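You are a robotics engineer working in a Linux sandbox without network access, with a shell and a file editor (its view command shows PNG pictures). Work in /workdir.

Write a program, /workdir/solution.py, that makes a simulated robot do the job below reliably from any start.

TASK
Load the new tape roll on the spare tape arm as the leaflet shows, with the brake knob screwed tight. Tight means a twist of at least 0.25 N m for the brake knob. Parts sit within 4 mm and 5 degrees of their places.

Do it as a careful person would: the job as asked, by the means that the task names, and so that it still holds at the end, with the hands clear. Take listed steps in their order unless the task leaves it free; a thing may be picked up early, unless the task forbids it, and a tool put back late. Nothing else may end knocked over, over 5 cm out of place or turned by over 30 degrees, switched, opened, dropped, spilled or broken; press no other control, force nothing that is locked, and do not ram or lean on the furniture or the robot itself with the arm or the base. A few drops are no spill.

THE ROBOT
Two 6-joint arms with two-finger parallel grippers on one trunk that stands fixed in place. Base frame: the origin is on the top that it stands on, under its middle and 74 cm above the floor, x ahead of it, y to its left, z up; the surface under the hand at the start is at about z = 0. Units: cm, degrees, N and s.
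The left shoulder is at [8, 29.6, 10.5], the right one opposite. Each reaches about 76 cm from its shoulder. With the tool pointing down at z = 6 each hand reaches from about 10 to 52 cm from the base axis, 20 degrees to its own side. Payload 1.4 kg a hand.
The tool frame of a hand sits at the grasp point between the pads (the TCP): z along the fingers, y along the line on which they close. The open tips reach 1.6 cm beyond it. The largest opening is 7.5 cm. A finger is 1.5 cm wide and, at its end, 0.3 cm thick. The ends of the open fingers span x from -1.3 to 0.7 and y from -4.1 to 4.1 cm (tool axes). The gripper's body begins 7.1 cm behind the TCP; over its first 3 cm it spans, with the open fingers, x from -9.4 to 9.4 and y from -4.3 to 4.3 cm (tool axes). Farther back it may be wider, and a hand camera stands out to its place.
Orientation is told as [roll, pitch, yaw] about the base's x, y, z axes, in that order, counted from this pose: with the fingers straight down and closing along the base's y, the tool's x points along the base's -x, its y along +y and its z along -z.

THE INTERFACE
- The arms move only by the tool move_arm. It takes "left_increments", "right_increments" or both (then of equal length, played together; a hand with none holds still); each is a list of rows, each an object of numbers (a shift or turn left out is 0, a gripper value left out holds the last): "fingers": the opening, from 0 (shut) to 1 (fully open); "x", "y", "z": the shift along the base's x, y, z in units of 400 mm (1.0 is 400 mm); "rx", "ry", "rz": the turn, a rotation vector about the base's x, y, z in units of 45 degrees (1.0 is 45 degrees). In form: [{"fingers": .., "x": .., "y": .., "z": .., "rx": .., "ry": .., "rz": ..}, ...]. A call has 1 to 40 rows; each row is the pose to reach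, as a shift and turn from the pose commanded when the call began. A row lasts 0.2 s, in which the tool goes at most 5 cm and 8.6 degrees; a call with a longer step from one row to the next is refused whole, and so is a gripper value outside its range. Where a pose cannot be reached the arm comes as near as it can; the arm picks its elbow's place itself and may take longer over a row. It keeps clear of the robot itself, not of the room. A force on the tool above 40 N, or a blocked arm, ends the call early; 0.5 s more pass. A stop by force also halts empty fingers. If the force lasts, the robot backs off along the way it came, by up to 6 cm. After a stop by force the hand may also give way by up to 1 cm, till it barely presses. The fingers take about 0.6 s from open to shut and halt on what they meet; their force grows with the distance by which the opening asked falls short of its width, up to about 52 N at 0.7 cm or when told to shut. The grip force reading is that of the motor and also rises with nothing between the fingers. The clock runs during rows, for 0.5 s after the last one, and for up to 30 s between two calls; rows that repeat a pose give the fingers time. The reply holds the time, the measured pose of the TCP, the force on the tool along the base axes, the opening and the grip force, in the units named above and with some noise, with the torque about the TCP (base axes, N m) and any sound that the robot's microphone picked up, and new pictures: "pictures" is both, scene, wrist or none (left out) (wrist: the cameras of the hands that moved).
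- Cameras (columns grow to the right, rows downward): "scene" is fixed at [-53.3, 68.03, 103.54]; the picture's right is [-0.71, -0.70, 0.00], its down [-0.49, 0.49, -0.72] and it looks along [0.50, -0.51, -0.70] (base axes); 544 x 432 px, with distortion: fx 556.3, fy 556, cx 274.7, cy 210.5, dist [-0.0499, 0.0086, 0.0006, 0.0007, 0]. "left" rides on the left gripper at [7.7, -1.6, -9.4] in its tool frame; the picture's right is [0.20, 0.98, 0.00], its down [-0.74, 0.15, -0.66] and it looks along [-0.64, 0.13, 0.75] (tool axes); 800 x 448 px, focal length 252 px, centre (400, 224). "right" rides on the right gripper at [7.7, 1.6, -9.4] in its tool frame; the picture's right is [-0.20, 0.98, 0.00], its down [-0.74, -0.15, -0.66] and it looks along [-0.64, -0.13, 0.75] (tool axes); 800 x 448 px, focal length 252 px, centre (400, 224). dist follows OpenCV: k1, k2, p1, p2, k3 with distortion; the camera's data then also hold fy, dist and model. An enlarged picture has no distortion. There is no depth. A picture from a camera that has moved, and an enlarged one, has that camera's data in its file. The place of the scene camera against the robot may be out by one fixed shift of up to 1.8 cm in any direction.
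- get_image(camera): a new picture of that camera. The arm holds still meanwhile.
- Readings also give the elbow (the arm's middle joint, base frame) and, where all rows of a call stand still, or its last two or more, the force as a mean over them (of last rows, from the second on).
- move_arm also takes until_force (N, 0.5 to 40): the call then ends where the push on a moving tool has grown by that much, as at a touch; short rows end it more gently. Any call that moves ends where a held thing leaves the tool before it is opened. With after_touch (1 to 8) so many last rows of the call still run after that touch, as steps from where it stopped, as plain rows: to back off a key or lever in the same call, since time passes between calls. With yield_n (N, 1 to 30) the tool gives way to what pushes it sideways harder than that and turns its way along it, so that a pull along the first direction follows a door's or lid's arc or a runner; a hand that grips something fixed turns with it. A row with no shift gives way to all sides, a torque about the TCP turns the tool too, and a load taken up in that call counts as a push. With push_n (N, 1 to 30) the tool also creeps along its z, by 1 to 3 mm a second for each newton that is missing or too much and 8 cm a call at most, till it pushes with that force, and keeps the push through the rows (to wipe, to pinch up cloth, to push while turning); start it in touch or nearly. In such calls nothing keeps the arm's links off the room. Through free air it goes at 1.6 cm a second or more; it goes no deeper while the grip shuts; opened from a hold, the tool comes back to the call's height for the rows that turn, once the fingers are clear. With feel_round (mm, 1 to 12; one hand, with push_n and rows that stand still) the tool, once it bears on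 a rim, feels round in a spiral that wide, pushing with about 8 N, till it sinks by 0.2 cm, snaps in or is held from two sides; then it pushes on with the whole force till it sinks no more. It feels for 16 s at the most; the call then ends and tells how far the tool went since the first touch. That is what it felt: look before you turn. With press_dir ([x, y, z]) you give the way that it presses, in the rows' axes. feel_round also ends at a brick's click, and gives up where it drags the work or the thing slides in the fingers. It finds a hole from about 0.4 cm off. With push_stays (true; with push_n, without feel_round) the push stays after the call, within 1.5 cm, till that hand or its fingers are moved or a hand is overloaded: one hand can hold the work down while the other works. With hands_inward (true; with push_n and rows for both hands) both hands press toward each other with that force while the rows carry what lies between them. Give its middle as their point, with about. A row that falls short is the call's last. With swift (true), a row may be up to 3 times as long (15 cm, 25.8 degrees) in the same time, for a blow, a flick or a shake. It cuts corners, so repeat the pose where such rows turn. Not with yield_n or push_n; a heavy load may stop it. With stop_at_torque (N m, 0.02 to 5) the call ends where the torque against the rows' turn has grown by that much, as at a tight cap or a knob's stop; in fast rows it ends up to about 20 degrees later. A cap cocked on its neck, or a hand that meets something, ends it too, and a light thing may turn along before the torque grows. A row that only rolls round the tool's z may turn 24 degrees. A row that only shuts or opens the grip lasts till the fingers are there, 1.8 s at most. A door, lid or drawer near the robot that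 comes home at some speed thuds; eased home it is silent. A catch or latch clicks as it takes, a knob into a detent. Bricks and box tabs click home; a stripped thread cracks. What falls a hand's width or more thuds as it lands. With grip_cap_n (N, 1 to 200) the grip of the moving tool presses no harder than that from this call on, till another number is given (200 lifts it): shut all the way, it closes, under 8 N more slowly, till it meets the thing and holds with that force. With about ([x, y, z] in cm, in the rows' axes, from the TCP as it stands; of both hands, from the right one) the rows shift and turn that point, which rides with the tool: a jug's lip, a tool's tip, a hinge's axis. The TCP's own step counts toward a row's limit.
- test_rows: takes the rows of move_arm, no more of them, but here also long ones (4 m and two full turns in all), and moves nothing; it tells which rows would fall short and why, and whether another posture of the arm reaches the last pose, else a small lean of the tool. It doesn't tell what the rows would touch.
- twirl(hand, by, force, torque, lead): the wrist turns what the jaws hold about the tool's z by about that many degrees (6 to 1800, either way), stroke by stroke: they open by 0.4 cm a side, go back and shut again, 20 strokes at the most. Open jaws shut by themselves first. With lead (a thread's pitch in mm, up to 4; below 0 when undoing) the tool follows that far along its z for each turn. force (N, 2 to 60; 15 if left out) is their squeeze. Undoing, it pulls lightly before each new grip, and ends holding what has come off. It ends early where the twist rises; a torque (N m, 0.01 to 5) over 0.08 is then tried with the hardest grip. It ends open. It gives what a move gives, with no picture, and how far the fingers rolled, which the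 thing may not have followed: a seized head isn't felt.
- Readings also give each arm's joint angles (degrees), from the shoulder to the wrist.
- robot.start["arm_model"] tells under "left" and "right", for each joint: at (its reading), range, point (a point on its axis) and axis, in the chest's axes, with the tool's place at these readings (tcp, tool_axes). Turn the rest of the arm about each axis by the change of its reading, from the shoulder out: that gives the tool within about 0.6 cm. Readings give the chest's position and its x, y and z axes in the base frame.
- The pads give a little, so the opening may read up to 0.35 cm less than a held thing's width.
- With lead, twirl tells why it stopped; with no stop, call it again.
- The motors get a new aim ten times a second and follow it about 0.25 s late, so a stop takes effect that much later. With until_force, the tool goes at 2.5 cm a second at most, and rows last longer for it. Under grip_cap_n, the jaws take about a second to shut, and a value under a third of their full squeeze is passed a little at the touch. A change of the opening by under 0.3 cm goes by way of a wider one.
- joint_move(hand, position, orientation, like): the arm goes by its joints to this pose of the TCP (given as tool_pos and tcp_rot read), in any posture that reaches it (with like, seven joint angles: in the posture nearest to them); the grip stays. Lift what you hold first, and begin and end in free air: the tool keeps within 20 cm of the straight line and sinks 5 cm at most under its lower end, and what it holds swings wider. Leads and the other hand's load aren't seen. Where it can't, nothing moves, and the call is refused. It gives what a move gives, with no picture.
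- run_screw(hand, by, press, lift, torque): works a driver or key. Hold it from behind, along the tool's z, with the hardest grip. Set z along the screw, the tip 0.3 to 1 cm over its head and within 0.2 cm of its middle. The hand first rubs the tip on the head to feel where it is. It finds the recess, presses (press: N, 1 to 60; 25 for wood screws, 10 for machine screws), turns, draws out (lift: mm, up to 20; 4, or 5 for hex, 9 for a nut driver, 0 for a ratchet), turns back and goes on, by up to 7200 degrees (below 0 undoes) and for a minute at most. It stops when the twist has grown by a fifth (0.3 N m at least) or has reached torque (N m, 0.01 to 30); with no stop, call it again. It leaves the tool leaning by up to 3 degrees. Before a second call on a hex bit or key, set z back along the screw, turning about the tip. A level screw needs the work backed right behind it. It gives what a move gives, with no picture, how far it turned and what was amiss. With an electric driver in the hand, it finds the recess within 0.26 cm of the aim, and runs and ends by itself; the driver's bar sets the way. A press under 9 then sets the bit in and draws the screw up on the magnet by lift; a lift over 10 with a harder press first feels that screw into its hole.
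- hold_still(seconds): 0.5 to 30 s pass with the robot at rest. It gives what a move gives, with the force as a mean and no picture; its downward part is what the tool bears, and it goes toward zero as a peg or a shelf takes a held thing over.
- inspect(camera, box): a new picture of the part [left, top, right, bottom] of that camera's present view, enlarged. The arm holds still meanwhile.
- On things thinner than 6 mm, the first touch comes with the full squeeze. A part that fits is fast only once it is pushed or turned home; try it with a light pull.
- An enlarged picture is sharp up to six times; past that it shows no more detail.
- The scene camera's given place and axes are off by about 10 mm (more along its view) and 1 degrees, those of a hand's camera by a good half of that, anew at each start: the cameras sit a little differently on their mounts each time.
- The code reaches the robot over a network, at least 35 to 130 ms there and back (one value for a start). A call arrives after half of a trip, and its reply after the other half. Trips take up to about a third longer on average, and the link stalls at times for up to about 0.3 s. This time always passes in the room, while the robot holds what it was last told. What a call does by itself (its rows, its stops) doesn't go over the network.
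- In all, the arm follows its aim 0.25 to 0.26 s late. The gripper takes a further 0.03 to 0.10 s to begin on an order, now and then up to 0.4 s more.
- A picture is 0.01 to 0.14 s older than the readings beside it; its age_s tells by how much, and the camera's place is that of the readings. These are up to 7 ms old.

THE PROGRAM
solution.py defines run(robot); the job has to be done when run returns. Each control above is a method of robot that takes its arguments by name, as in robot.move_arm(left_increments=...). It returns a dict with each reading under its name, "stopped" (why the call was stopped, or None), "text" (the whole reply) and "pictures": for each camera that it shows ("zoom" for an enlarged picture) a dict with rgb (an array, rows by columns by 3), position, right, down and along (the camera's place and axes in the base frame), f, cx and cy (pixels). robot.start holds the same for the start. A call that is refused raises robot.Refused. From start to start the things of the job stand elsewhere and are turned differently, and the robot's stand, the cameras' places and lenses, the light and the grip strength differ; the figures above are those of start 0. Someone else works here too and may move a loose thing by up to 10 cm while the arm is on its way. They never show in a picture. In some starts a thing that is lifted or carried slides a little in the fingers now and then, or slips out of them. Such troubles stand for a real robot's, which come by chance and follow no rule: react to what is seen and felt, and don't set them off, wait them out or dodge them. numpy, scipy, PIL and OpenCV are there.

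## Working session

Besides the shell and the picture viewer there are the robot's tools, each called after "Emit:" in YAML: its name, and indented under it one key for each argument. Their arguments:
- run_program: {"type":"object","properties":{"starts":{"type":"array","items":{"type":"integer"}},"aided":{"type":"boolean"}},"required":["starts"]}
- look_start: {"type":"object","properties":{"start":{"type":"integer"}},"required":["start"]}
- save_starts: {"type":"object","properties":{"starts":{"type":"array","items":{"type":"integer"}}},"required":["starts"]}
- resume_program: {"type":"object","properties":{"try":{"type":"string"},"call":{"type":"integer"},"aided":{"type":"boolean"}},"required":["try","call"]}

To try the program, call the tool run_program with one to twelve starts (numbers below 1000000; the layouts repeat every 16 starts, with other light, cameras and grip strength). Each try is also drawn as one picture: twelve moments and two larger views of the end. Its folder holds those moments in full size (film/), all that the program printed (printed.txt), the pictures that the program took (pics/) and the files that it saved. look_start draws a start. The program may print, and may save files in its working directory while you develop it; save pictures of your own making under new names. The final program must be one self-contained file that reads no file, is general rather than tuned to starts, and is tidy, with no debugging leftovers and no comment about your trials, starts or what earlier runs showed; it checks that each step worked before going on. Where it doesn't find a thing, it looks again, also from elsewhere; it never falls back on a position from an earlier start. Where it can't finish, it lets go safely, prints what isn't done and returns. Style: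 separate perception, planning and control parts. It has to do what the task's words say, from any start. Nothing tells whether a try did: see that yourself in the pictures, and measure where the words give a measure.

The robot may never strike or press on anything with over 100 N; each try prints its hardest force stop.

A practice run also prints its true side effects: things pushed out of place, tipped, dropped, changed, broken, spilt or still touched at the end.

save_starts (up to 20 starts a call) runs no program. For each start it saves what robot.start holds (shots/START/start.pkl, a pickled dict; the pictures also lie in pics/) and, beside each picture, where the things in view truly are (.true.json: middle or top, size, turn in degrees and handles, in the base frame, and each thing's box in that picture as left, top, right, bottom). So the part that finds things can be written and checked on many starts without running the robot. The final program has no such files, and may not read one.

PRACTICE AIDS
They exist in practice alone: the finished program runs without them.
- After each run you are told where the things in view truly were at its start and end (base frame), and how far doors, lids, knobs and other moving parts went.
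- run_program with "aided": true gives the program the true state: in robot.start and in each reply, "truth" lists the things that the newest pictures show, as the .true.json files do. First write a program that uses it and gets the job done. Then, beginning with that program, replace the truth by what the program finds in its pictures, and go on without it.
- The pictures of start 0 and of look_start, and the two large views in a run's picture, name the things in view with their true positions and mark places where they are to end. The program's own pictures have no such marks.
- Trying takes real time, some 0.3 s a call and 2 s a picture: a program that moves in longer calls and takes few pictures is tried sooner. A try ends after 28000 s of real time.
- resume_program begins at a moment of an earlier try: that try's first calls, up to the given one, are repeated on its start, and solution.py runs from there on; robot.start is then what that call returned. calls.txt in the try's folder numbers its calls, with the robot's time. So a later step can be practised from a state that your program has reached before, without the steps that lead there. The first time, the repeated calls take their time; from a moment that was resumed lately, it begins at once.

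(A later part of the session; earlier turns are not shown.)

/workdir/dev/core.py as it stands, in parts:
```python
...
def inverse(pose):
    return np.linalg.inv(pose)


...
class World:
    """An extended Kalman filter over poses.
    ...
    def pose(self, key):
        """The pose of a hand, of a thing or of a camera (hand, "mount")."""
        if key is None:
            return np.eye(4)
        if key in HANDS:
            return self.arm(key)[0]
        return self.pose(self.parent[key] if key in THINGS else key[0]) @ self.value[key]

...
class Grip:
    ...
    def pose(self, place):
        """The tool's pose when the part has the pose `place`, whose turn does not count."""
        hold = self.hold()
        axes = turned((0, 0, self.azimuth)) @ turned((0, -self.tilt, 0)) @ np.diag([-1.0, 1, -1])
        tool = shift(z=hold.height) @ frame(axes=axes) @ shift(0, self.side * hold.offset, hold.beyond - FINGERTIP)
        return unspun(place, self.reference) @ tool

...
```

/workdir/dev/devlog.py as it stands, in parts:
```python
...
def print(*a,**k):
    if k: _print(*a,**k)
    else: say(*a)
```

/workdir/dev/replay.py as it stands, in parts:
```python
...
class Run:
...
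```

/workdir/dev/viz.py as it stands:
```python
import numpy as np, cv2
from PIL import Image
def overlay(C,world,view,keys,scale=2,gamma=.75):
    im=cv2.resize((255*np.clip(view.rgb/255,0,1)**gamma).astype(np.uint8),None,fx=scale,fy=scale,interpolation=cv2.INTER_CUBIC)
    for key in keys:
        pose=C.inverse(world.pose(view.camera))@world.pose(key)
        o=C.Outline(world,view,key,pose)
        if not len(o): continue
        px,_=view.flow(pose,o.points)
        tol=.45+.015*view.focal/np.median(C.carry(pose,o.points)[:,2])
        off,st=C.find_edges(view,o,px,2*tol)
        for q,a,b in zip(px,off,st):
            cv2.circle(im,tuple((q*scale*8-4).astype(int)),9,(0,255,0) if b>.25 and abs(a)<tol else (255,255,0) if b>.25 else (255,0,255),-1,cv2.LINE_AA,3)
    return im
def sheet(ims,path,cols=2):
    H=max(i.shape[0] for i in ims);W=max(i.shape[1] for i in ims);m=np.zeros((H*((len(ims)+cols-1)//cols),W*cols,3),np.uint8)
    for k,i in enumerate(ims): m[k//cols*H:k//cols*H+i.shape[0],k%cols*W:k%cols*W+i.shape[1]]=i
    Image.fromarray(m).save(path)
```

View /workdir/tmp/a.png

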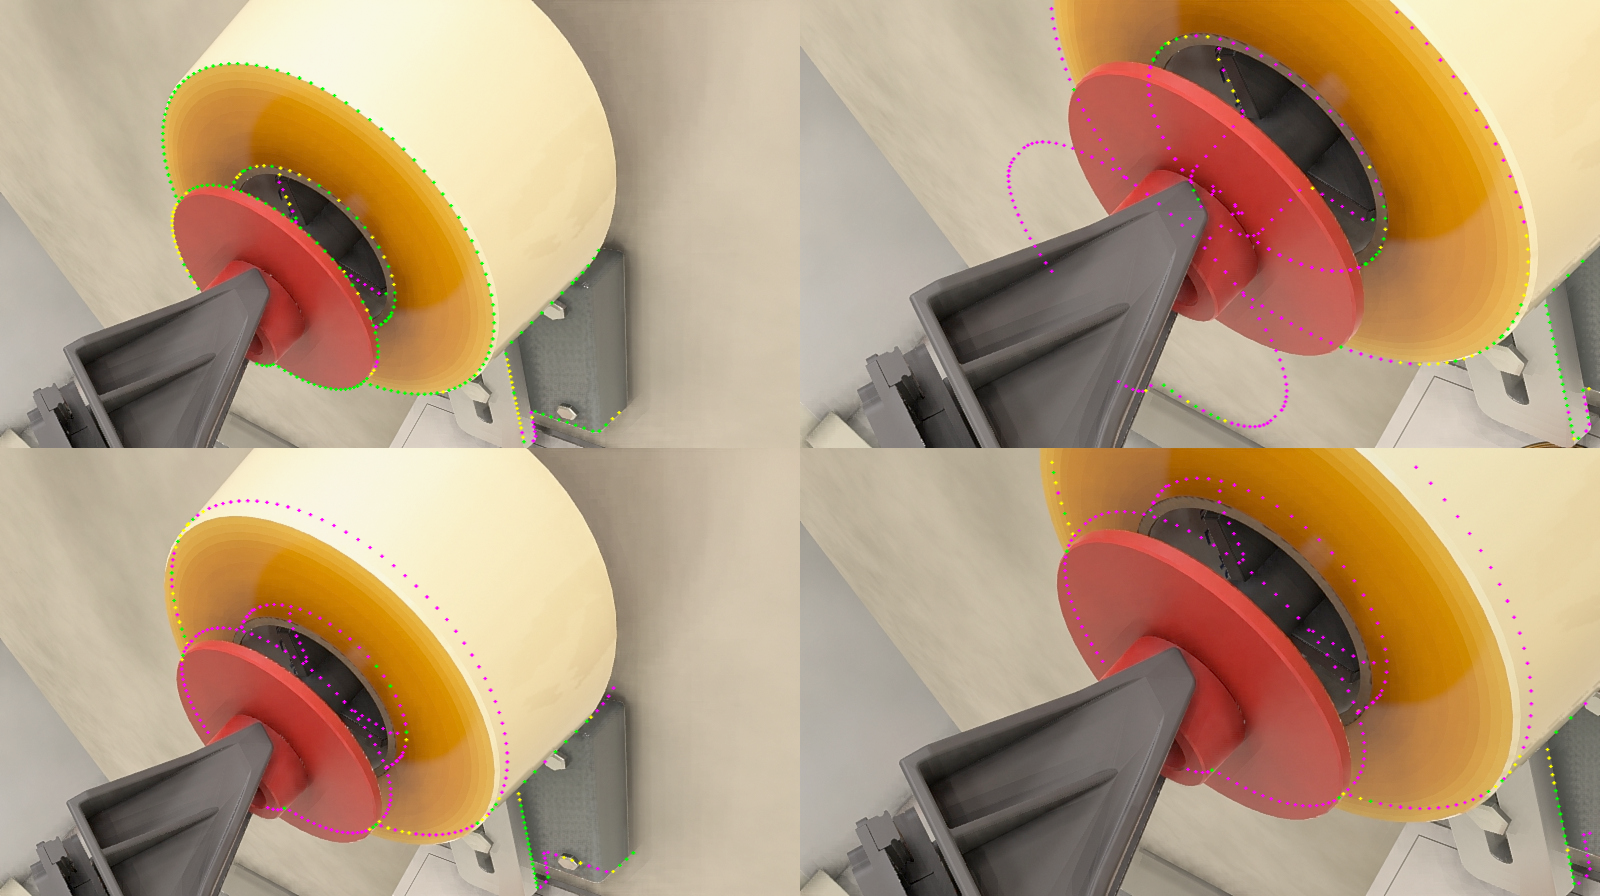

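```bash
cd /workdir && export OMP_NUM_THREADS=1 && cat > tmp/k.py <<'EOF'
import sys,glob;sys.path.insert(0,'/workdir/dev')
from replay import *
from core import *
np.set_printoptions(precision=2,suppress=True,linewidth=200)
R=Run('024_start24')
w=World(R.start)
for v in R.views:
    if 158<=v['n']<=206:
        w.value,w.parent,w.q,w.gap=v['value'],v['parent'],v['q'],v['gap']
        rel=inverse(w.pose(('left','mount')))@w.pose('roll')
        print(v['n'],v['hand'],v['key'],round(v['q_'],2),rel[:3,3],'play',np.degrees(w.value['left','play']),'off',np.degrees(w.value['left','offset']),'q',np.degrees(w.q['left']))
EOF
python tmp/k.py
```

```text
159 right arm 0.62 [ 14.77 -16.89  25.91] play [-0.01 -0.09  0.02  0.06 -0.02  0.1 ] off [-0.38  1.08  0.53  4.26 -1.79  3.57] q [ 47.72 -51.42 134.16  25.1   63.54  20.79]
159 right roll 0.94 [ 14.77 -16.89  25.92] play [-0.01 -0.09  0.03  0.05 -0.02  0.1 ] off [-0.38  1.08  0.53  4.26 -1.79  3.57] q [ 47.72 -51.42 134.16  25.1   63.54  20.79]
160 left arm 0.79 [ 14.77 -16.88  25.92] play [-0.   -0.08  0.03  0.05 -0.02  0.11] off [-0.38  1.08  0.54  4.25 -1.79  3.58] q [ 47.72 -51.42 134.16  25.1   63.54  20.79]
160 left roll 0.9 [ 14.82 -16.87  25.92] play [ 0.02 -0.11  0.03  0.05 -0.04  0.13] off [-0.38  1.08  0.53  4.26 -1.79  3.58] q [ 47.72 -51.42 134.16  25.1   63.54  20.79]
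161 right disc 0.91 [ 14.82 -16.87  25.92] play [ 0.02 -0.11  0.03  0.05 -0.04  0.13] off [-0.38  1.08  0.53  4.26 -1.79  3.58] q [ 47.72 -51.42 134.16  25.1   63.54  20.79]
162 left disc 0.94 [ 14.82 -16.86  25.93] play [ 0.02 -0.11  0.03  0.05 -0.04  0.13] off [-0.38  1.08  0.53  4.26 -1.79  3.58] q [ 47.72 -51.42 134.16  25.1   63.54  20.79]
165 right arm 0.67 [ 14.81 -16.79  25.94] play [ 0.02 -0.1   0.03  0.05 -0.04  0.12] off [-0.37  1.08  0.53  4.26 -1.79  3.58] q [ 47.72 -51.45 134.3   25.    63.44  20.75]
165 right roll 0.92 [ 14.81 -16.79  25.94] play [ 0.02 -0.11  0.03  0.05 -0.04  0.12] off [-0.37  1.07  0.53  4.26 -1.79  3.58] q [ 47.72 -51.45 134.3   25.    63.44  20.75]
166 left arm 0.72 [ 14.77 -16.81  25.93] play [-0.01 -0.1   0.04  0.05 -0.01  0.11] off [-0.38  1.08  0.53  4.27 -1.78  3.58] q [ 47.72 -51.45 134.3   25.    63.44  20.75]
166 left roll 0.89 [ 14.8  -16.82  25.92] play [-0.01 -0.12  0.03  0.04 -0.02  0.13] off [-0.38  1.07  0.53  4.27 -1.78  3.58] q [ 47.72 -51.45 134.3   25.    63.44  20.75]
167 right disc 0.88 [ 14.8  -16.82  25.92] play [-0.01 -0.12  0.03  0.04 -0.02  0.13] off [-0.38  1.07  0.53  4.27 -1.78  3.58] q [ 47.72 -51.45 134.3   25.    63.44  20.75]
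168 left disc 0.94 [ 14.8  -16.82  25.93] play [-0.01 -0.13  0.03  0.05 -0.02  0.13] off [-0.38  1.07  0.52  4.27 -1.78  3.59] q [ 47.72 -51.45 134.3   25.    63.44  20.75]
172 right disc 0.89 [ 14.79 -16.81  25.93] play [-0.01 -0.13  0.03  0.05 -0.02  0.13] off [-0.38  1.07  0.52  4.27 -1.78  3.59] q [ 47.72 -51.47 134.35  24.97  63.44  20.75]
175 right disc 0.87 [ 14.73 -16.8   25.95] play [-0.01 -0.12  0.03  0.04 -0.02  0.12] off [-0.38  1.07  0.52  4.27 -1.78  3.59] q [ 47.87 -51.51 134.39  24.99  63.68  20.79]
178 right disc 0.93 [ 14.76 -16.76  25.98] play [-0.01 -0.1   0.03  0.04 -0.02  0.1 ] off [-0.38  1.07  0.52  4.27 -1.78  3.59] q [ 47.73 -51.42 134.34  25.05  63.43  20.77]
182 right arm 0.65 [ 14.74 -16.77  25.94] play [-0.01 -0.09  0.02  0.03 -0.01  0.09] off [-0.37  1.07  0.52  4.27 -1.78  3.59] q [ 47.8  -51.47 134.43  24.94  63.52  20.73]
182 right roll 0.92 [ 14.73 -16.77  25.94] play [-0.   -0.1   0.03  0.03 -0.01  0.09] off [-0.38  1.07  0.52  4.28 -1.78  3.59] q [ 47.8  -51.47 134.43  24.94  63.52  20.73]
183 left arm 0.64 [ 15.01 -17.05  25.67] play [ 0.   -0.22 -0.18 -0.12 -0.02  0.06] off [-0.38  1.06  0.49  4.26 -1.77  3.58] q [ 47.8  -51.47 134.43  24.94  63.52  20.73]
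183 left roll 0.23 [ 15.01 -17.05  25.67] play [ 0.   -0.22 -0.18 -0.12 -0.02  0.06] off [-0.38  1.06  0.49  4.26 -1.77  3.58] q [ 47.8  -51.47 134.43  24.94  63.52  20.73]
184 right disc 0.91 [ 15.01 -17.05  25.67] play [ 0.   -0.22 -0.18 -0.12 -0.02  0.06] off [-0.38  1.06  0.49  4.26 -1.77  3.58] q [ 47.8  -51.47 134.43  24.94  63.52  20.73]
185 left disc 0.06 [ 15.01 -17.05  25.67] play [ 0.   -0.22 -0.18 -0.12 -0.02  0.06] off [-0.38  1.06  0.49  4.26 -1.77  3.58] q [ 47.8  -51.47 134.43  24.94  63.52  20.73]
194 left disc 0.84 [ 15.   -17.03  25.68] play [ 0.01 -0.22 -0.18 -0.1  -0.03  0.06] off [-0.38  1.06  0.48  4.26 -1.77  3.58] q [ 47.8  -51.48 134.45  24.92  63.52  20.73]
195 right disc 0.86 [ 14.99 -16.98  25.72] play [ 0.04 -0.21 -0.15 -0.09 -0.04  0.04] off [-0.37  1.07  0.49  4.26 -1.78  3.57] q [ 47.8  -51.48 134.45  24.92  63.52  20.73]
205 left left 0.93 [  0.49 -10.35  19.81] play [ 0. -0. -0. -0. -0.  0.] off [-0.37  1.07  0.49  4.26 -1.77  3.57] q [62.45 18.   75.47 61.21 90.85 -3.93]
205 left roll 0.97 [  0.43 -10.26  19.81] play [-0.01  0.07  0.03  0.03  0.05 -0.02] off [-0.38  1.09  0.49  4.28 -1.76  3.56] q [62.45 18.   75.47 61.21 90.85 -3.93]
205 left disc 0.72 [  0.44 -10.37  19.94] play [ 0.02 -0.13  0.02  0.13  0.07 -0.03] off [-0.35  1.02  0.54  4.29 -1.73  3.58] q [62.45 18.   75.47 61.21 90.85 -3.93]
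205 left arm 0.73 [  0.45 -10.34  19.92] play [ 0.01 -0.09  0.01  0.12  0.05  0.01] off [-0.36  1.04  0.53  4.3  -1.75  3.58] q [62.45 18.   75.47 61.21 90.85 -3.93]
205 left knob 0.87 [  0.45 -10.29  19.87] play [ 0.03  0.05 -0.04  0.14  0.02 -0.07] off [-0.38  1.11  0.49  4.34 -1.79  3.47] q [62.45 18.   75.47 61.21 90.85 -3.93]
206 left disc 0.76 [  0.45 -10.29  19.89] play [ 0.02  0.01 -0.02  0.14  0.01 -0.07] off [-0.39  1.11  0.51  4.32 -1.81  3.48] q [62.45 18.   75.47 61.21 90.85 -3.93]
```

```bash
cd /workdir && ls && wc -l src/*.py && ls tries 2>/dev/null | tail -5
```

```text
build.py
detail.txt
dev
fallen.pkl
mont.py
pics
runs
shots
solution.py
src
start0
states.pkl
tmp
views.pkl
   257 src/a_geometry.py
   144 src/b_models.py
   672 src/c_perception.py
   442 src/d_planning.py
   162 src/e_control.py
   144 src/f_looking.py
   291 src/g_handling.py
   178 src/h_job.py
  2290 total
```

```bash
cd /workdir && cat src/a_geometry.py src/b_models.py
```

```text
"""Load a tape roll on the spare tape arm: hub, roll, keeper disc, then the brake knob, tight.

The hands' cameras fit outline models to the things; one filter turns those fits into the things'
poses and the arms' calibration.  Each step is chosen from what is seen, so a part that was moved
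or has slipped is found again and the job goes on from there.

The file's parts: geometry, models, perception, planning, control, and the job that ties them
together.  Lengths are in cm and angles in radians.  Poses are 4 x 4 matrices, and the twist of a
pose is (shift, rotation vector).
"""
from collections import Counter
from contextlib import contextmanager, suppress
from copy import deepcopy
from dataclasses import dataclass, field, replace
from functools import cached_property
from itertools import dropwhile, product

import cv2
import numpy as np
from scipy.ndimage import maximum_filter
from scipy.optimize import minimize
from scipy.sparse.csgraph import shortest_path
from scipy.spatial import ConvexHull
from scipy.spatial.transform import Rotation

HANDS = ("left", "right")
DEG = np.pi / 180


class Setback(Exception):
    """A step did not work out; the job may look again and repeat it."""


# ======================================================================================
# Geometry
# ======================================================================================

def frame(position=(0, 0, 0), axes=None):
    pose = np.eye(4)
    pose[:3, 3] = position
    if axes is not None:
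        pose[:3, :3] = axes
    return pose


def turned(vector):
    return Rotation.from_rotvec(vector).as_matrix()


def turn_of(axes):
    return Rotation.from_matrix(axes).as_rotvec()


def nudge(twist):
    return frame(twist[:3], turned(twist[3:]))


def twist_of(pose):
    return np.r_[pose[:3, 3], turn_of(pose[:3, :3])]


def shift(x=0.0, y=0.0, z=0.0):
    return frame((x, y, z))


def spin(angle):
    return frame(axes=turned((0, 0, angle)))


def inverse(pose):
    return np.linalg.inv(pose)


def carry(pose, points):
    """Points given in `pose`, told in its parent frame."""
    return np.asarray(points) @ np.swapaxes(pose[..., :3, :3], -1, -2) + pose[..., None, :3, 3]


def skew(v):
    return np.array([[0, -v[2], v[1]], [v[2], 0, -v[0]], [-v[1], v[0], 0]])


def adjoint(pose):
    """Maps a twist given in `pose` to the same motion told in its parent frame."""
    axes = pose[:3, :3]
    return np.block([[axes, skew(pose[:3, 3]) @ axes], [np.zeros((3, 3)), axes]])


def length(v):
    return np.linalg.norm(v, axis=-1)


def unit(v):
    return v / np.maximum(length(v), 1e-12)[..., None]


def lean(pose):
    """The angle between a pose's z axis and its parent's."""
    return np.arccos(np.clip(pose[2, 2], -1, 1))


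def heading(pose):
    return np.arctan2(pose[1, 0] - pose[0, 1], pose[0, 0] + pose[1, 1])


def unspun(pose, reference):
    """A pose without the turn about its own z axis that it has against `reference`."""
    return pose @ spin(-heading(inverse(reference) @ pose))


def wrap(angle, period=2 * np.pi):
    return (angle + period / 2) % period - period / 2


def between(start, end, count):
    """`count` poses on the straight way from `start` (left out) to `end`."""
    swing = turn_of(end[:3, :3] @ start[:3, :3].T)
    return np.array([frame(start[:3, 3] + s * (end - start)[:3, 3], turned(s * swing) @ start[:3, :3])
                     for s in np.arange(1, count + 1) / count])


def ring(radius, z, count, start=0.0, end=2 * np.pi):
    a = start + (end - start) * (np.arange(count) + 0.5) / count
    return np.c_[radius * np.cos(a), radius * np.sin(a), np.full(count, z)]


class Tube:
    """An upright cylinder about the z axis, solid or with a bore."""

    def __init__(self, radius, bottom, top, colour=None, bore=0.0, bevel=0.0):
        self.radius, self.bottom, self.top, self.bore = radius, bottom, top, bore
        self.colour, self.bevel = colour, bevel

    def hit(self, eye, rays):
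        """How far along each ray the solid begins (infinite for a miss)."""
        def crossing(radius):
            a = rays[:, 0] ** 2 + rays[:, 1] ** 2 + 1e-12
            b = rays[:, 0] * eye[..., 0] + rays[:, 1] * eye[..., 1]
            square = b * b - a * (eye[..., 0] ** 2 + eye[..., 1] ** 2 - radius ** 2)
            root = np.sqrt(np.maximum(square, 0))
            return (-b - root) / a, (-b + root) / a

        ends = (np.array([[self.bottom], [self.top]]) - eye[..., 2]) / (rays[:, 2] + 1e-12)
        near, far = crossing(self.radius)
        near, far = np.maximum(near, ends.min(0)), np.minimum(far, ends.max(0))
        if self.bore:
            enter, leave = crossing(self.bore)
            near = np.where((enter < near) & (near < leave), leave, near)
        return np.where((near < far) & (near > 0), near, np.inf)

    def distance(self, points):
        r, z = length(points[..., :2]), points[..., 2]
        out = np.maximum(np.maximum(r - self.radius, self.bore - r), 0)
        return np.hypot(out, np.maximum(np.maximum(self.bottom - z, z - self.top), 0))

    def edges(self, eye, spacing):
        """Points and tangents on every line that can be part of the outline."""
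        points, tangents = [], []
        for radius, z in product(filter(None, (self.radius, self.bore)), (self.bottom, self.top)):
            rim = ring(radius, z, max(16, int(2 * np.pi * radius / spacing)))
            points.append(rim)
            tangents.append(np.cross((0, 0, 1 / radius), rim))
        count = int((self.top - self.bottom) / spacing)
        if count and length(eye[:2]) > self.radius:
            heights = self.bottom + (self.top - self.bottom) * (np.arange(count) + 0.5) / count
            for side in (1, -1):
                a = np.arctan2(eye[1], eye[0]) + side * np.arccos(self.radius / length(eye[:2]))
                points.append(np.outer(heights, (0, 0, 1)) + self.radius * np.array([np.cos(a), np.sin(a), 0]))
                tangents.append(np.tile((0.0, 0.0, 1.0), (count, 1)))
        return np.vstack(points), np.vstack(tangents)


class Hull:
    """The convex hull of some corner points."""

    def __init__(self, corners, colour=None, bevel=0.0):
        self.colour, self.bevel = colour, bevel
        corners = np.array(corners, float)
        hull = ConvexHull(corners)
        self.planes = np.unique(hull.equations.round(7), axis=0)
        self.lines = np.array([
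            corners[np.intersect1d(hull.simplices[a], hull.simplices[b])]
            for a, beside in enumerate(hull.neighbors) for b in beside
            if a < b and hull.equations[a, :3] @ hull.equations[b, :3] < 0.9995])

    def hit(self, eye, rays):
        slope = self.planes[:, :3] @ rays.T + 1e-12
        reach = -(self.planes[:, :3] @ np.atleast_2d(eye).T + self.planes[:, 3:]) / slope
        near = np.where(slope < 0, reach, -np.inf).max(0)
        far = np.where(slope > 0, reach, np.inf).min(0)
        return np.where((near < far) & (near > 0), near, np.inf)

    def distance(self, points):
        return np.maximum((points @ self.planes[:, :3].T + self.planes[:, 3]).max(-1), 0)

    def edges(self, eye, spacing):
        """Points and tangents on its edges, which are the same for any eye."""
        spans = self.lines[:, 1] - self.lines[:, 0]
        counts = np.ceil(length(spans) / spacing).astype(int)
        which = np.repeat(np.arange(len(counts)), counts)
        share = np.concatenate([(np.arange(n) + 0.5) / n for n in counts])
        return self.lines[which, 0] + share[:, None] * spans[which], unit(spans)[which]


def box(xs, ys, zs, colour=None, bevel=0.0):
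    return Hull(list(product(xs, ys, zs)), colour, bevel)


def prism(outline, bottom, top, colour, bevel=0.0):
    return Hull([(x, y, z) for x, y, *_ in outline for z in (bottom, top)], colour, bevel)


class Chain:
    """The kinematics of one arm as its motors see it.  Works on stacks of postures too."""

    def __init__(self, start, hand):
        model, moving = start["arm_model"][hand], [0, 1, 3, 4, 5, 6]
        chest = frame(start["chest position"], Rotation.from_matrix(np.array(start["chest axes"]).T).as_matrix())
        self.moving = moving
        self.zero = np.radians(model["at"])[moving]
        self.limits = np.radians(model["range"])[moving]
        self.points = carry(chest, np.array(model["point"])[moving])
        self.axes = unit(np.array(model["axis"])[moving] @ chest[:3, :3].T)
        self.tool = chest @ frame(model["tcp"], Rotation.from_matrix(np.array(model["tool_axes"]).T).as_matrix())
        self.screws = np.zeros((6, 4, 4))
        for screw, point, axis in zip(self.screws, self.points, self.axes):
            screw[:3, :3], screw[:3, 3] = skew(axis), np.cross(point, axis)

    def forward(self, q):
        """The tool's pose, and a point on each joint's axis and its direction."""
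        angle = (np.asarray(q) - self.zero)[..., None, None]
        links = np.eye(4) + np.sin(angle) * self.screws + (1 - np.cos(angle)) * (self.screws @ self.screws)
        for k in range(1, 6):
            links[..., k, :, :] = links[..., k - 1, :, :] @ links[..., k, :, :]
        points = np.einsum("...kij,kj->...ki", links[..., :3, :3], self.points) + links[..., :3, 3]
        return links[..., 5, :, :] @ self.tool, points, np.einsum("...kij,kj->...ki", links[..., :3, :3], self.axes)

    def solve(self, poses, seed):
        """Joint angles near `seed` for tool poses, and how far they stay inside the joint limits."""
        q = np.broadcast_to(seed, poses.shape[:-2] + (6,)).copy()
        lever = 15.0
        for _ in range(50):
            tool, points, axes = self.forward(q)
            swing = poses[..., :3, :3] @ np.swapaxes(tool[..., :3, :3], -1, -2)
            error = np.concatenate([(poses - tool)[..., :3, 3],
                                    lever * turn_of(swing.reshape(-1, 3, 3)).reshape(q.shape[:-1] + (3,))], -1)
            if np.abs(error).max() < 1e-3:
                break
            rates = np.concatenate([np.cross(axes, tool[..., None, :3, 3] - points), lever * axes], -1)
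            damped = rates @ np.swapaxes(rates, -1, -2) + 0.3 * np.eye(6)
            step = np.linalg.solve(damped, rates @ error[..., None])[..., 0]
            q += step / np.maximum(1, np.abs(step).max(-1, keepdims=True) / 0.4)
            q[..., 2] = np.maximum(q[..., 2], 20 * DEG)
        margin = np.minimum(q - self.limits[:, 0], self.limits[:, 1] - q).min(-1)
        return q, np.where(np.abs(error).max(-1) < 0.02, margin, -np.inf)


# ======================================================================================
# Models: the things of the job and the robot's own body
# ======================================================================================

TABLE = (150, 138, 115)     # colours are RGB, in a light that gives the table this one
BLACK, RED, ORANGE, CREAM, CARD = (30, 29, 26), (140, 25, 22), (200, 125, 20), (175, 155, 100), (125, 120, 110)
BROWN, SLATE, PLATE, STEEL, BRASS = (105, 55, 35), (72, 77, 72), (135, 133, 120), (140, 132, 115), (150, 115, 50)
FINGER_GREY = (55, 50, 45)

WASHER_TOP, SHOULDER, SPINDLE_TIP = 3.1, 9.6, 12.2      # heights on the tape arm's spindle
THREAD_START, THREAD_PITCH = 11.05, 0.125               # where the loose knob comes to rest; its way per turn


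@dataclass
class Hold:
    """Where the fingertips go on a part, for a range of tilts of the tool against the part's axis."""
    tilts: tuple            # degrees; 0 is from the top, 180 from the underside
    height: float           # of a point on the axis
    beyond: float = 0.0     # past that point, along the fingers
    offset: float = 0.0     # from the axis, along the closing line
    play: float = 2.6       # by how much the open fingers are wider than the part


@dataclass
class Thing:
    """A thing stands on its frame's xy plane; its z axis is the one the spindle runs along."""
    title: str
    solids: list
    radius: float               # of the whole thing
    height: float
    period: float               # the turn after which it looks the same (0: it is round)
    patch: tuple                # its mark from above: hue, height, ring of that hue, ring free of it
    holds: tuple = ()
    grip_width: float = 0.0
    seat: float = 0.0           # the height at which it ends up on the tape arm
    capture: float = 0.0        # the height of its underside when it first meets what guides it
    aim: float = 0.13           # how far off the spindle's axis it may be at that height
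    least_match: float = 0.55   # the share of its outline that must show for it to count as seen
    shadow: float = -1.0        # below this height its outline is lost in its own shadow

    @cached_property
    def size(self):
        """The radius of a ball that encloses it."""
        return np.hypot(self.radius, self.height / 2)

    @cached_property
    def skeleton(self):
        """Points along all its edges."""
        return np.vstack([solid.edges(np.zeros(3), 0.7)[0] for solid in self.solids])

    def middle(self, pose):
        return (pose @ shift(z=self.height / 2))[:3, 3]

    def span(self, pose):
        """The heights of its lowest and highest points at a pose."""
        heights = carry(pose, self.skeleton)[:, 2]
        return heights.min(), heights.max()


def hub_solids():
    profile = ((1.0, 0.3), (3.73, 0.3), (3.73, 3.85), (3.33, 4.85), (1.0, 4.85))
    rib = [(r, y, z) for r, z in profile for y in (-0.29, 0.29)]
    return [Tube(4.78, 0, 0.3, BLACK), Tube(1.29, 0.3, 6.57, BLACK, bore=0.62, bevel=0.1),
            *(Hull(carry(spin(k * 120 * DEG), rib), BLACK) for k in range(3))]


def roll_solids():
    return [Tube(8.1, 0.06, 4.74, CREAM, bore=4.15), Tube(4.15, 0.04, 4.76, CARD, bore=3.82),
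            *(Tube(8.03, z, z + 0.06, ORANGE, bore=4.15, bevel=0.05) for z in (0, 4.74))]


def disc_solids():
    return [Tube(5.2, 0, 0.4, RED, bore=1.4, bevel=0.06), Tube(2.1, 0.4, 2.0, RED, bore=1.4, bevel=0.06)]


def knob_solids():
    a = np.radians([-18, -10, -3.5, 3.5, 10, 18])
    lobe = np.vstack([(2.14 + 0.28 * np.cos(6 * a))[:, None] * np.c_[np.cos(a), np.sin(a), 0 * a], (1, 0, 0)])
    return [Tube(1.9, 0, 0.85, BLACK, bevel=0.12), Tube(1.88, 0.85, 2.35, BLACK, bore=0.68, bevel=0.15),
            Tube(0.68, 0.85, 2.35, BRASS),
            *(prism(carry(spin(k * 60 * DEG), lobe), 0.82, 2.38, BLACK, 0.35) for k in range(6))]


def tape_arm_solids():
    bar = [*(ring(2.12, 0, 14, 90 * DEG, 270 * DEG) - (0.35, 0, 0)), (19.3, 2.1), (19.3, -2.1), (20, 1.4), (20, -1.4)]
    return [box((-2.9, 7.15), (-2.9, 2.9), (0, 2), SLATE, 0.2), box((7.15, 16.9), (-5.4, 5.4), (0, 2), SLATE, 0.2),
            prism(bar, 2, 2.75, SLATE), prism(bar, 2.75, 2.8, PLATE), Tube(2.0, 2.8, WASHER_TOP, BROWN, bevel=0.04),
            Tube(0.6, WASHER_TOP, SHOULDER, STEEL, bevel=0.1), Tube(0.4, SHOULDER, SPINDLE_TIP, STEEL, bevel=0.25)]


THINGS = {
    "arm": Thing("tape arm", tape_arm_solids(), 20.0, SPINDLE_TIP, 360 * DEG,
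                 ("brown", WASHER_TOP, (0.8, 1.7), (2.6, 3.6)), least_match=0.5, shadow=0.4),
    "hub": Thing("hub", hub_solids(), 4.8, 6.6, 120 * DEG, ("black", 0.3, (0.0, 4.4), (5.6, 7.0)),
                 (Hold((-45, 45), 5.15), Hold((-110, 85), 5.7, beyond=0.7)),
                 grip_width=2.55, seat=WASHER_TOP, capture=SPINDLE_TIP),
    "roll": Thing("tape roll", roll_solids(), 8.1, 4.8, 0.0, ("orange", 4.8, (4.6, 7.5), (9.0, 10.5)),
                  (Hold((-45, 45), 2.0, offset=5.95),),
                  grip_width=4.4, seat=WASHER_TOP + 0.4, capture=WASHER_TOP + 4.8, aim=0.25),
    "disc": Thing("keeper disc", disc_solids(), 5.2, 2.0, 0.0, ("red", 0.4, (2.0, 4.7), (5.9, 7.2)),
                  (Hold((-60, 45), 0.75), Hold((135, 160), 0.2, beyond=0.7, offset=3.15, play=1.8)),
                  grip_width=4.1, seat=WASHER_TOP + 5.2, capture=WASHER_TOP + 6.6, aim=0.09),
    "knob": Thing("brake knob", knob_solids(), 2.4, 2.35, 60 * DEG, ("black", 2.35, (1.05, 1.7), (3.2, 4.4)),
                  (Hold((-45, 45), 0.7), Hold((-125, 125), 1.6, beyond=1.2), Hold((-180, 180), 1.15, beyond=0.6)),
                  grip_width=4.55, seat=WASHER_TOP + 7.2, capture=SPINDLE_TIP, aim=0.1),
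}
ORDER = ("hub", "roll", "disc", "knob")
REST = {name: THINGS[name].seat for name in ORDER} | {"knob": THREAD_START}     # where a part stops by its own weight

FULL_GAP, FINGERTIP = 7.5, 1.6      # the widest opening; how far the tips reach beyond the grasp point
# Sections of a finger along the tool's z: z, near edge, far edge, pad face, back.
FINGER = np.array([(1.6, 0.54, -0.53, 0.0, 0.29), (0.3, 0.56, -1.93, 0.06, 0.5), (-1.14, 0.59, -3.13, 0.125, 0.73),
                   (-3.2, 0.62, -4.9, 0.22, 1.555), (-4.99, 0.65, -6.33, 0.3, 2.27), (-6.1, 0.65, -8.5, 0.35, 2.3)])
FINGERS = {side: [Hull([(x, side * y, z) for z, near, far, pad, back in FINGER[k:k + 2]
                        for x, y in ((near, pad), (near, back), (far, pad), (far, pad + 0.25))], FINGER_GREY)
                  for k in range(len(FINGER) - 1)] for side in (1, -1)}
PALM = box((-9.4, 1.0), (-6.6, 6.6), (-10.5, -5.8))
# What a hand, however far it is open, may hide from its own camera.
HAND_SHADE = Hull([*product((1.2, -1), (-4.6, 4.6), (2.2,)), *product((1.5, -9.4), (-7, 7), (-5, -10.5))])
# Balls (x, y, z, radius) that fill a finger, and the rest of the hand, in the tool's frame.
FINGER_BALLS = np.array([(0, 0.15, 1.2, 0.45), (0, 0.25, 0.3, 0.6), (-1.1, 0.25, 0.3, 0.6), (-0.2, 0.4, -1.1, 0.8),
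                         (-2.1, 0.3, -1.1, 0.8), (-0.5, 0.8, -2.9, 1.15), (-3.3, 0.5, -2.9, 1.1),
                         (-0.7, 1.2, -4.9, 1.45), (-3.5, 1.1, -5, 1.4), (-6.6, 1.1, -5.8, 1.5)])
HAND_BALLS = np.array([*((x, y, -8.3, 2.2) for x, y in product((-1, -4.4, -7.8), (-2.9, 0, 2.9))),
                       (-4.4, 0, -12.5, 3.4), (-4.4, 0, -17, 3.4), (2.5, 0, -13.5, 1.8), (8.3, 0, -10.2, 3.3)])
# Balls that fill the post between the arms, in the base frame.
MAST_BALLS = np.array([(-2, 0, 2, 5.5), (-2, 0, 8, 4.5), *((-2 - 0.3 * k, 0, 8 + k, 4) for k in range(5, 50, 5))])

# Balls along the links: from one joint toward another, the share of that way, the radius.
LINKS = [(0, 0, 0, 5.0), (0, 1, 1, 5.0), *((1, 2, s, 3.8) for s in (0.25, 0.5, 0.75)), (1, 2, 1, 5.0),
         *((2, 3, s, 4.2) for s in (0.25, 0.5, 0.75)), (2, 3, 1, 4.5), (3, 4, 1, 4.3), (4, 5, 1, 3.8)]
ARM_BALLS = len(LINKS) - 2                      # those of the wrist come after them
BULKY_BALLS = len(LINKS) + len(HAND_BALLS)      # those of the fingers come after them
ALL_BALLS = BULKY_BALLS + 2 * len(FINGER_BALLS)


def robot_balls(tool, joints, gap):
    """Balls that fill an arm, from its foot to its fingers, for poses of its tool and joints."""
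    own = np.vstack([HAND_BALLS, *((FINGER_BALLS + (0, gap / 2, 0, 0)) * (1, side, 1, 1) for side in (1, -1))])
    centres = np.stack([joints[..., a, :] * (1 - s) + joints[..., b, :] * s for a, b, s, _ in LINKS], -2)
    return (np.concatenate([centres, carry(tool, own[:, :3])], -2),
            np.r_[[radius for *_, radius in LINKS], own[:, 3]])
```

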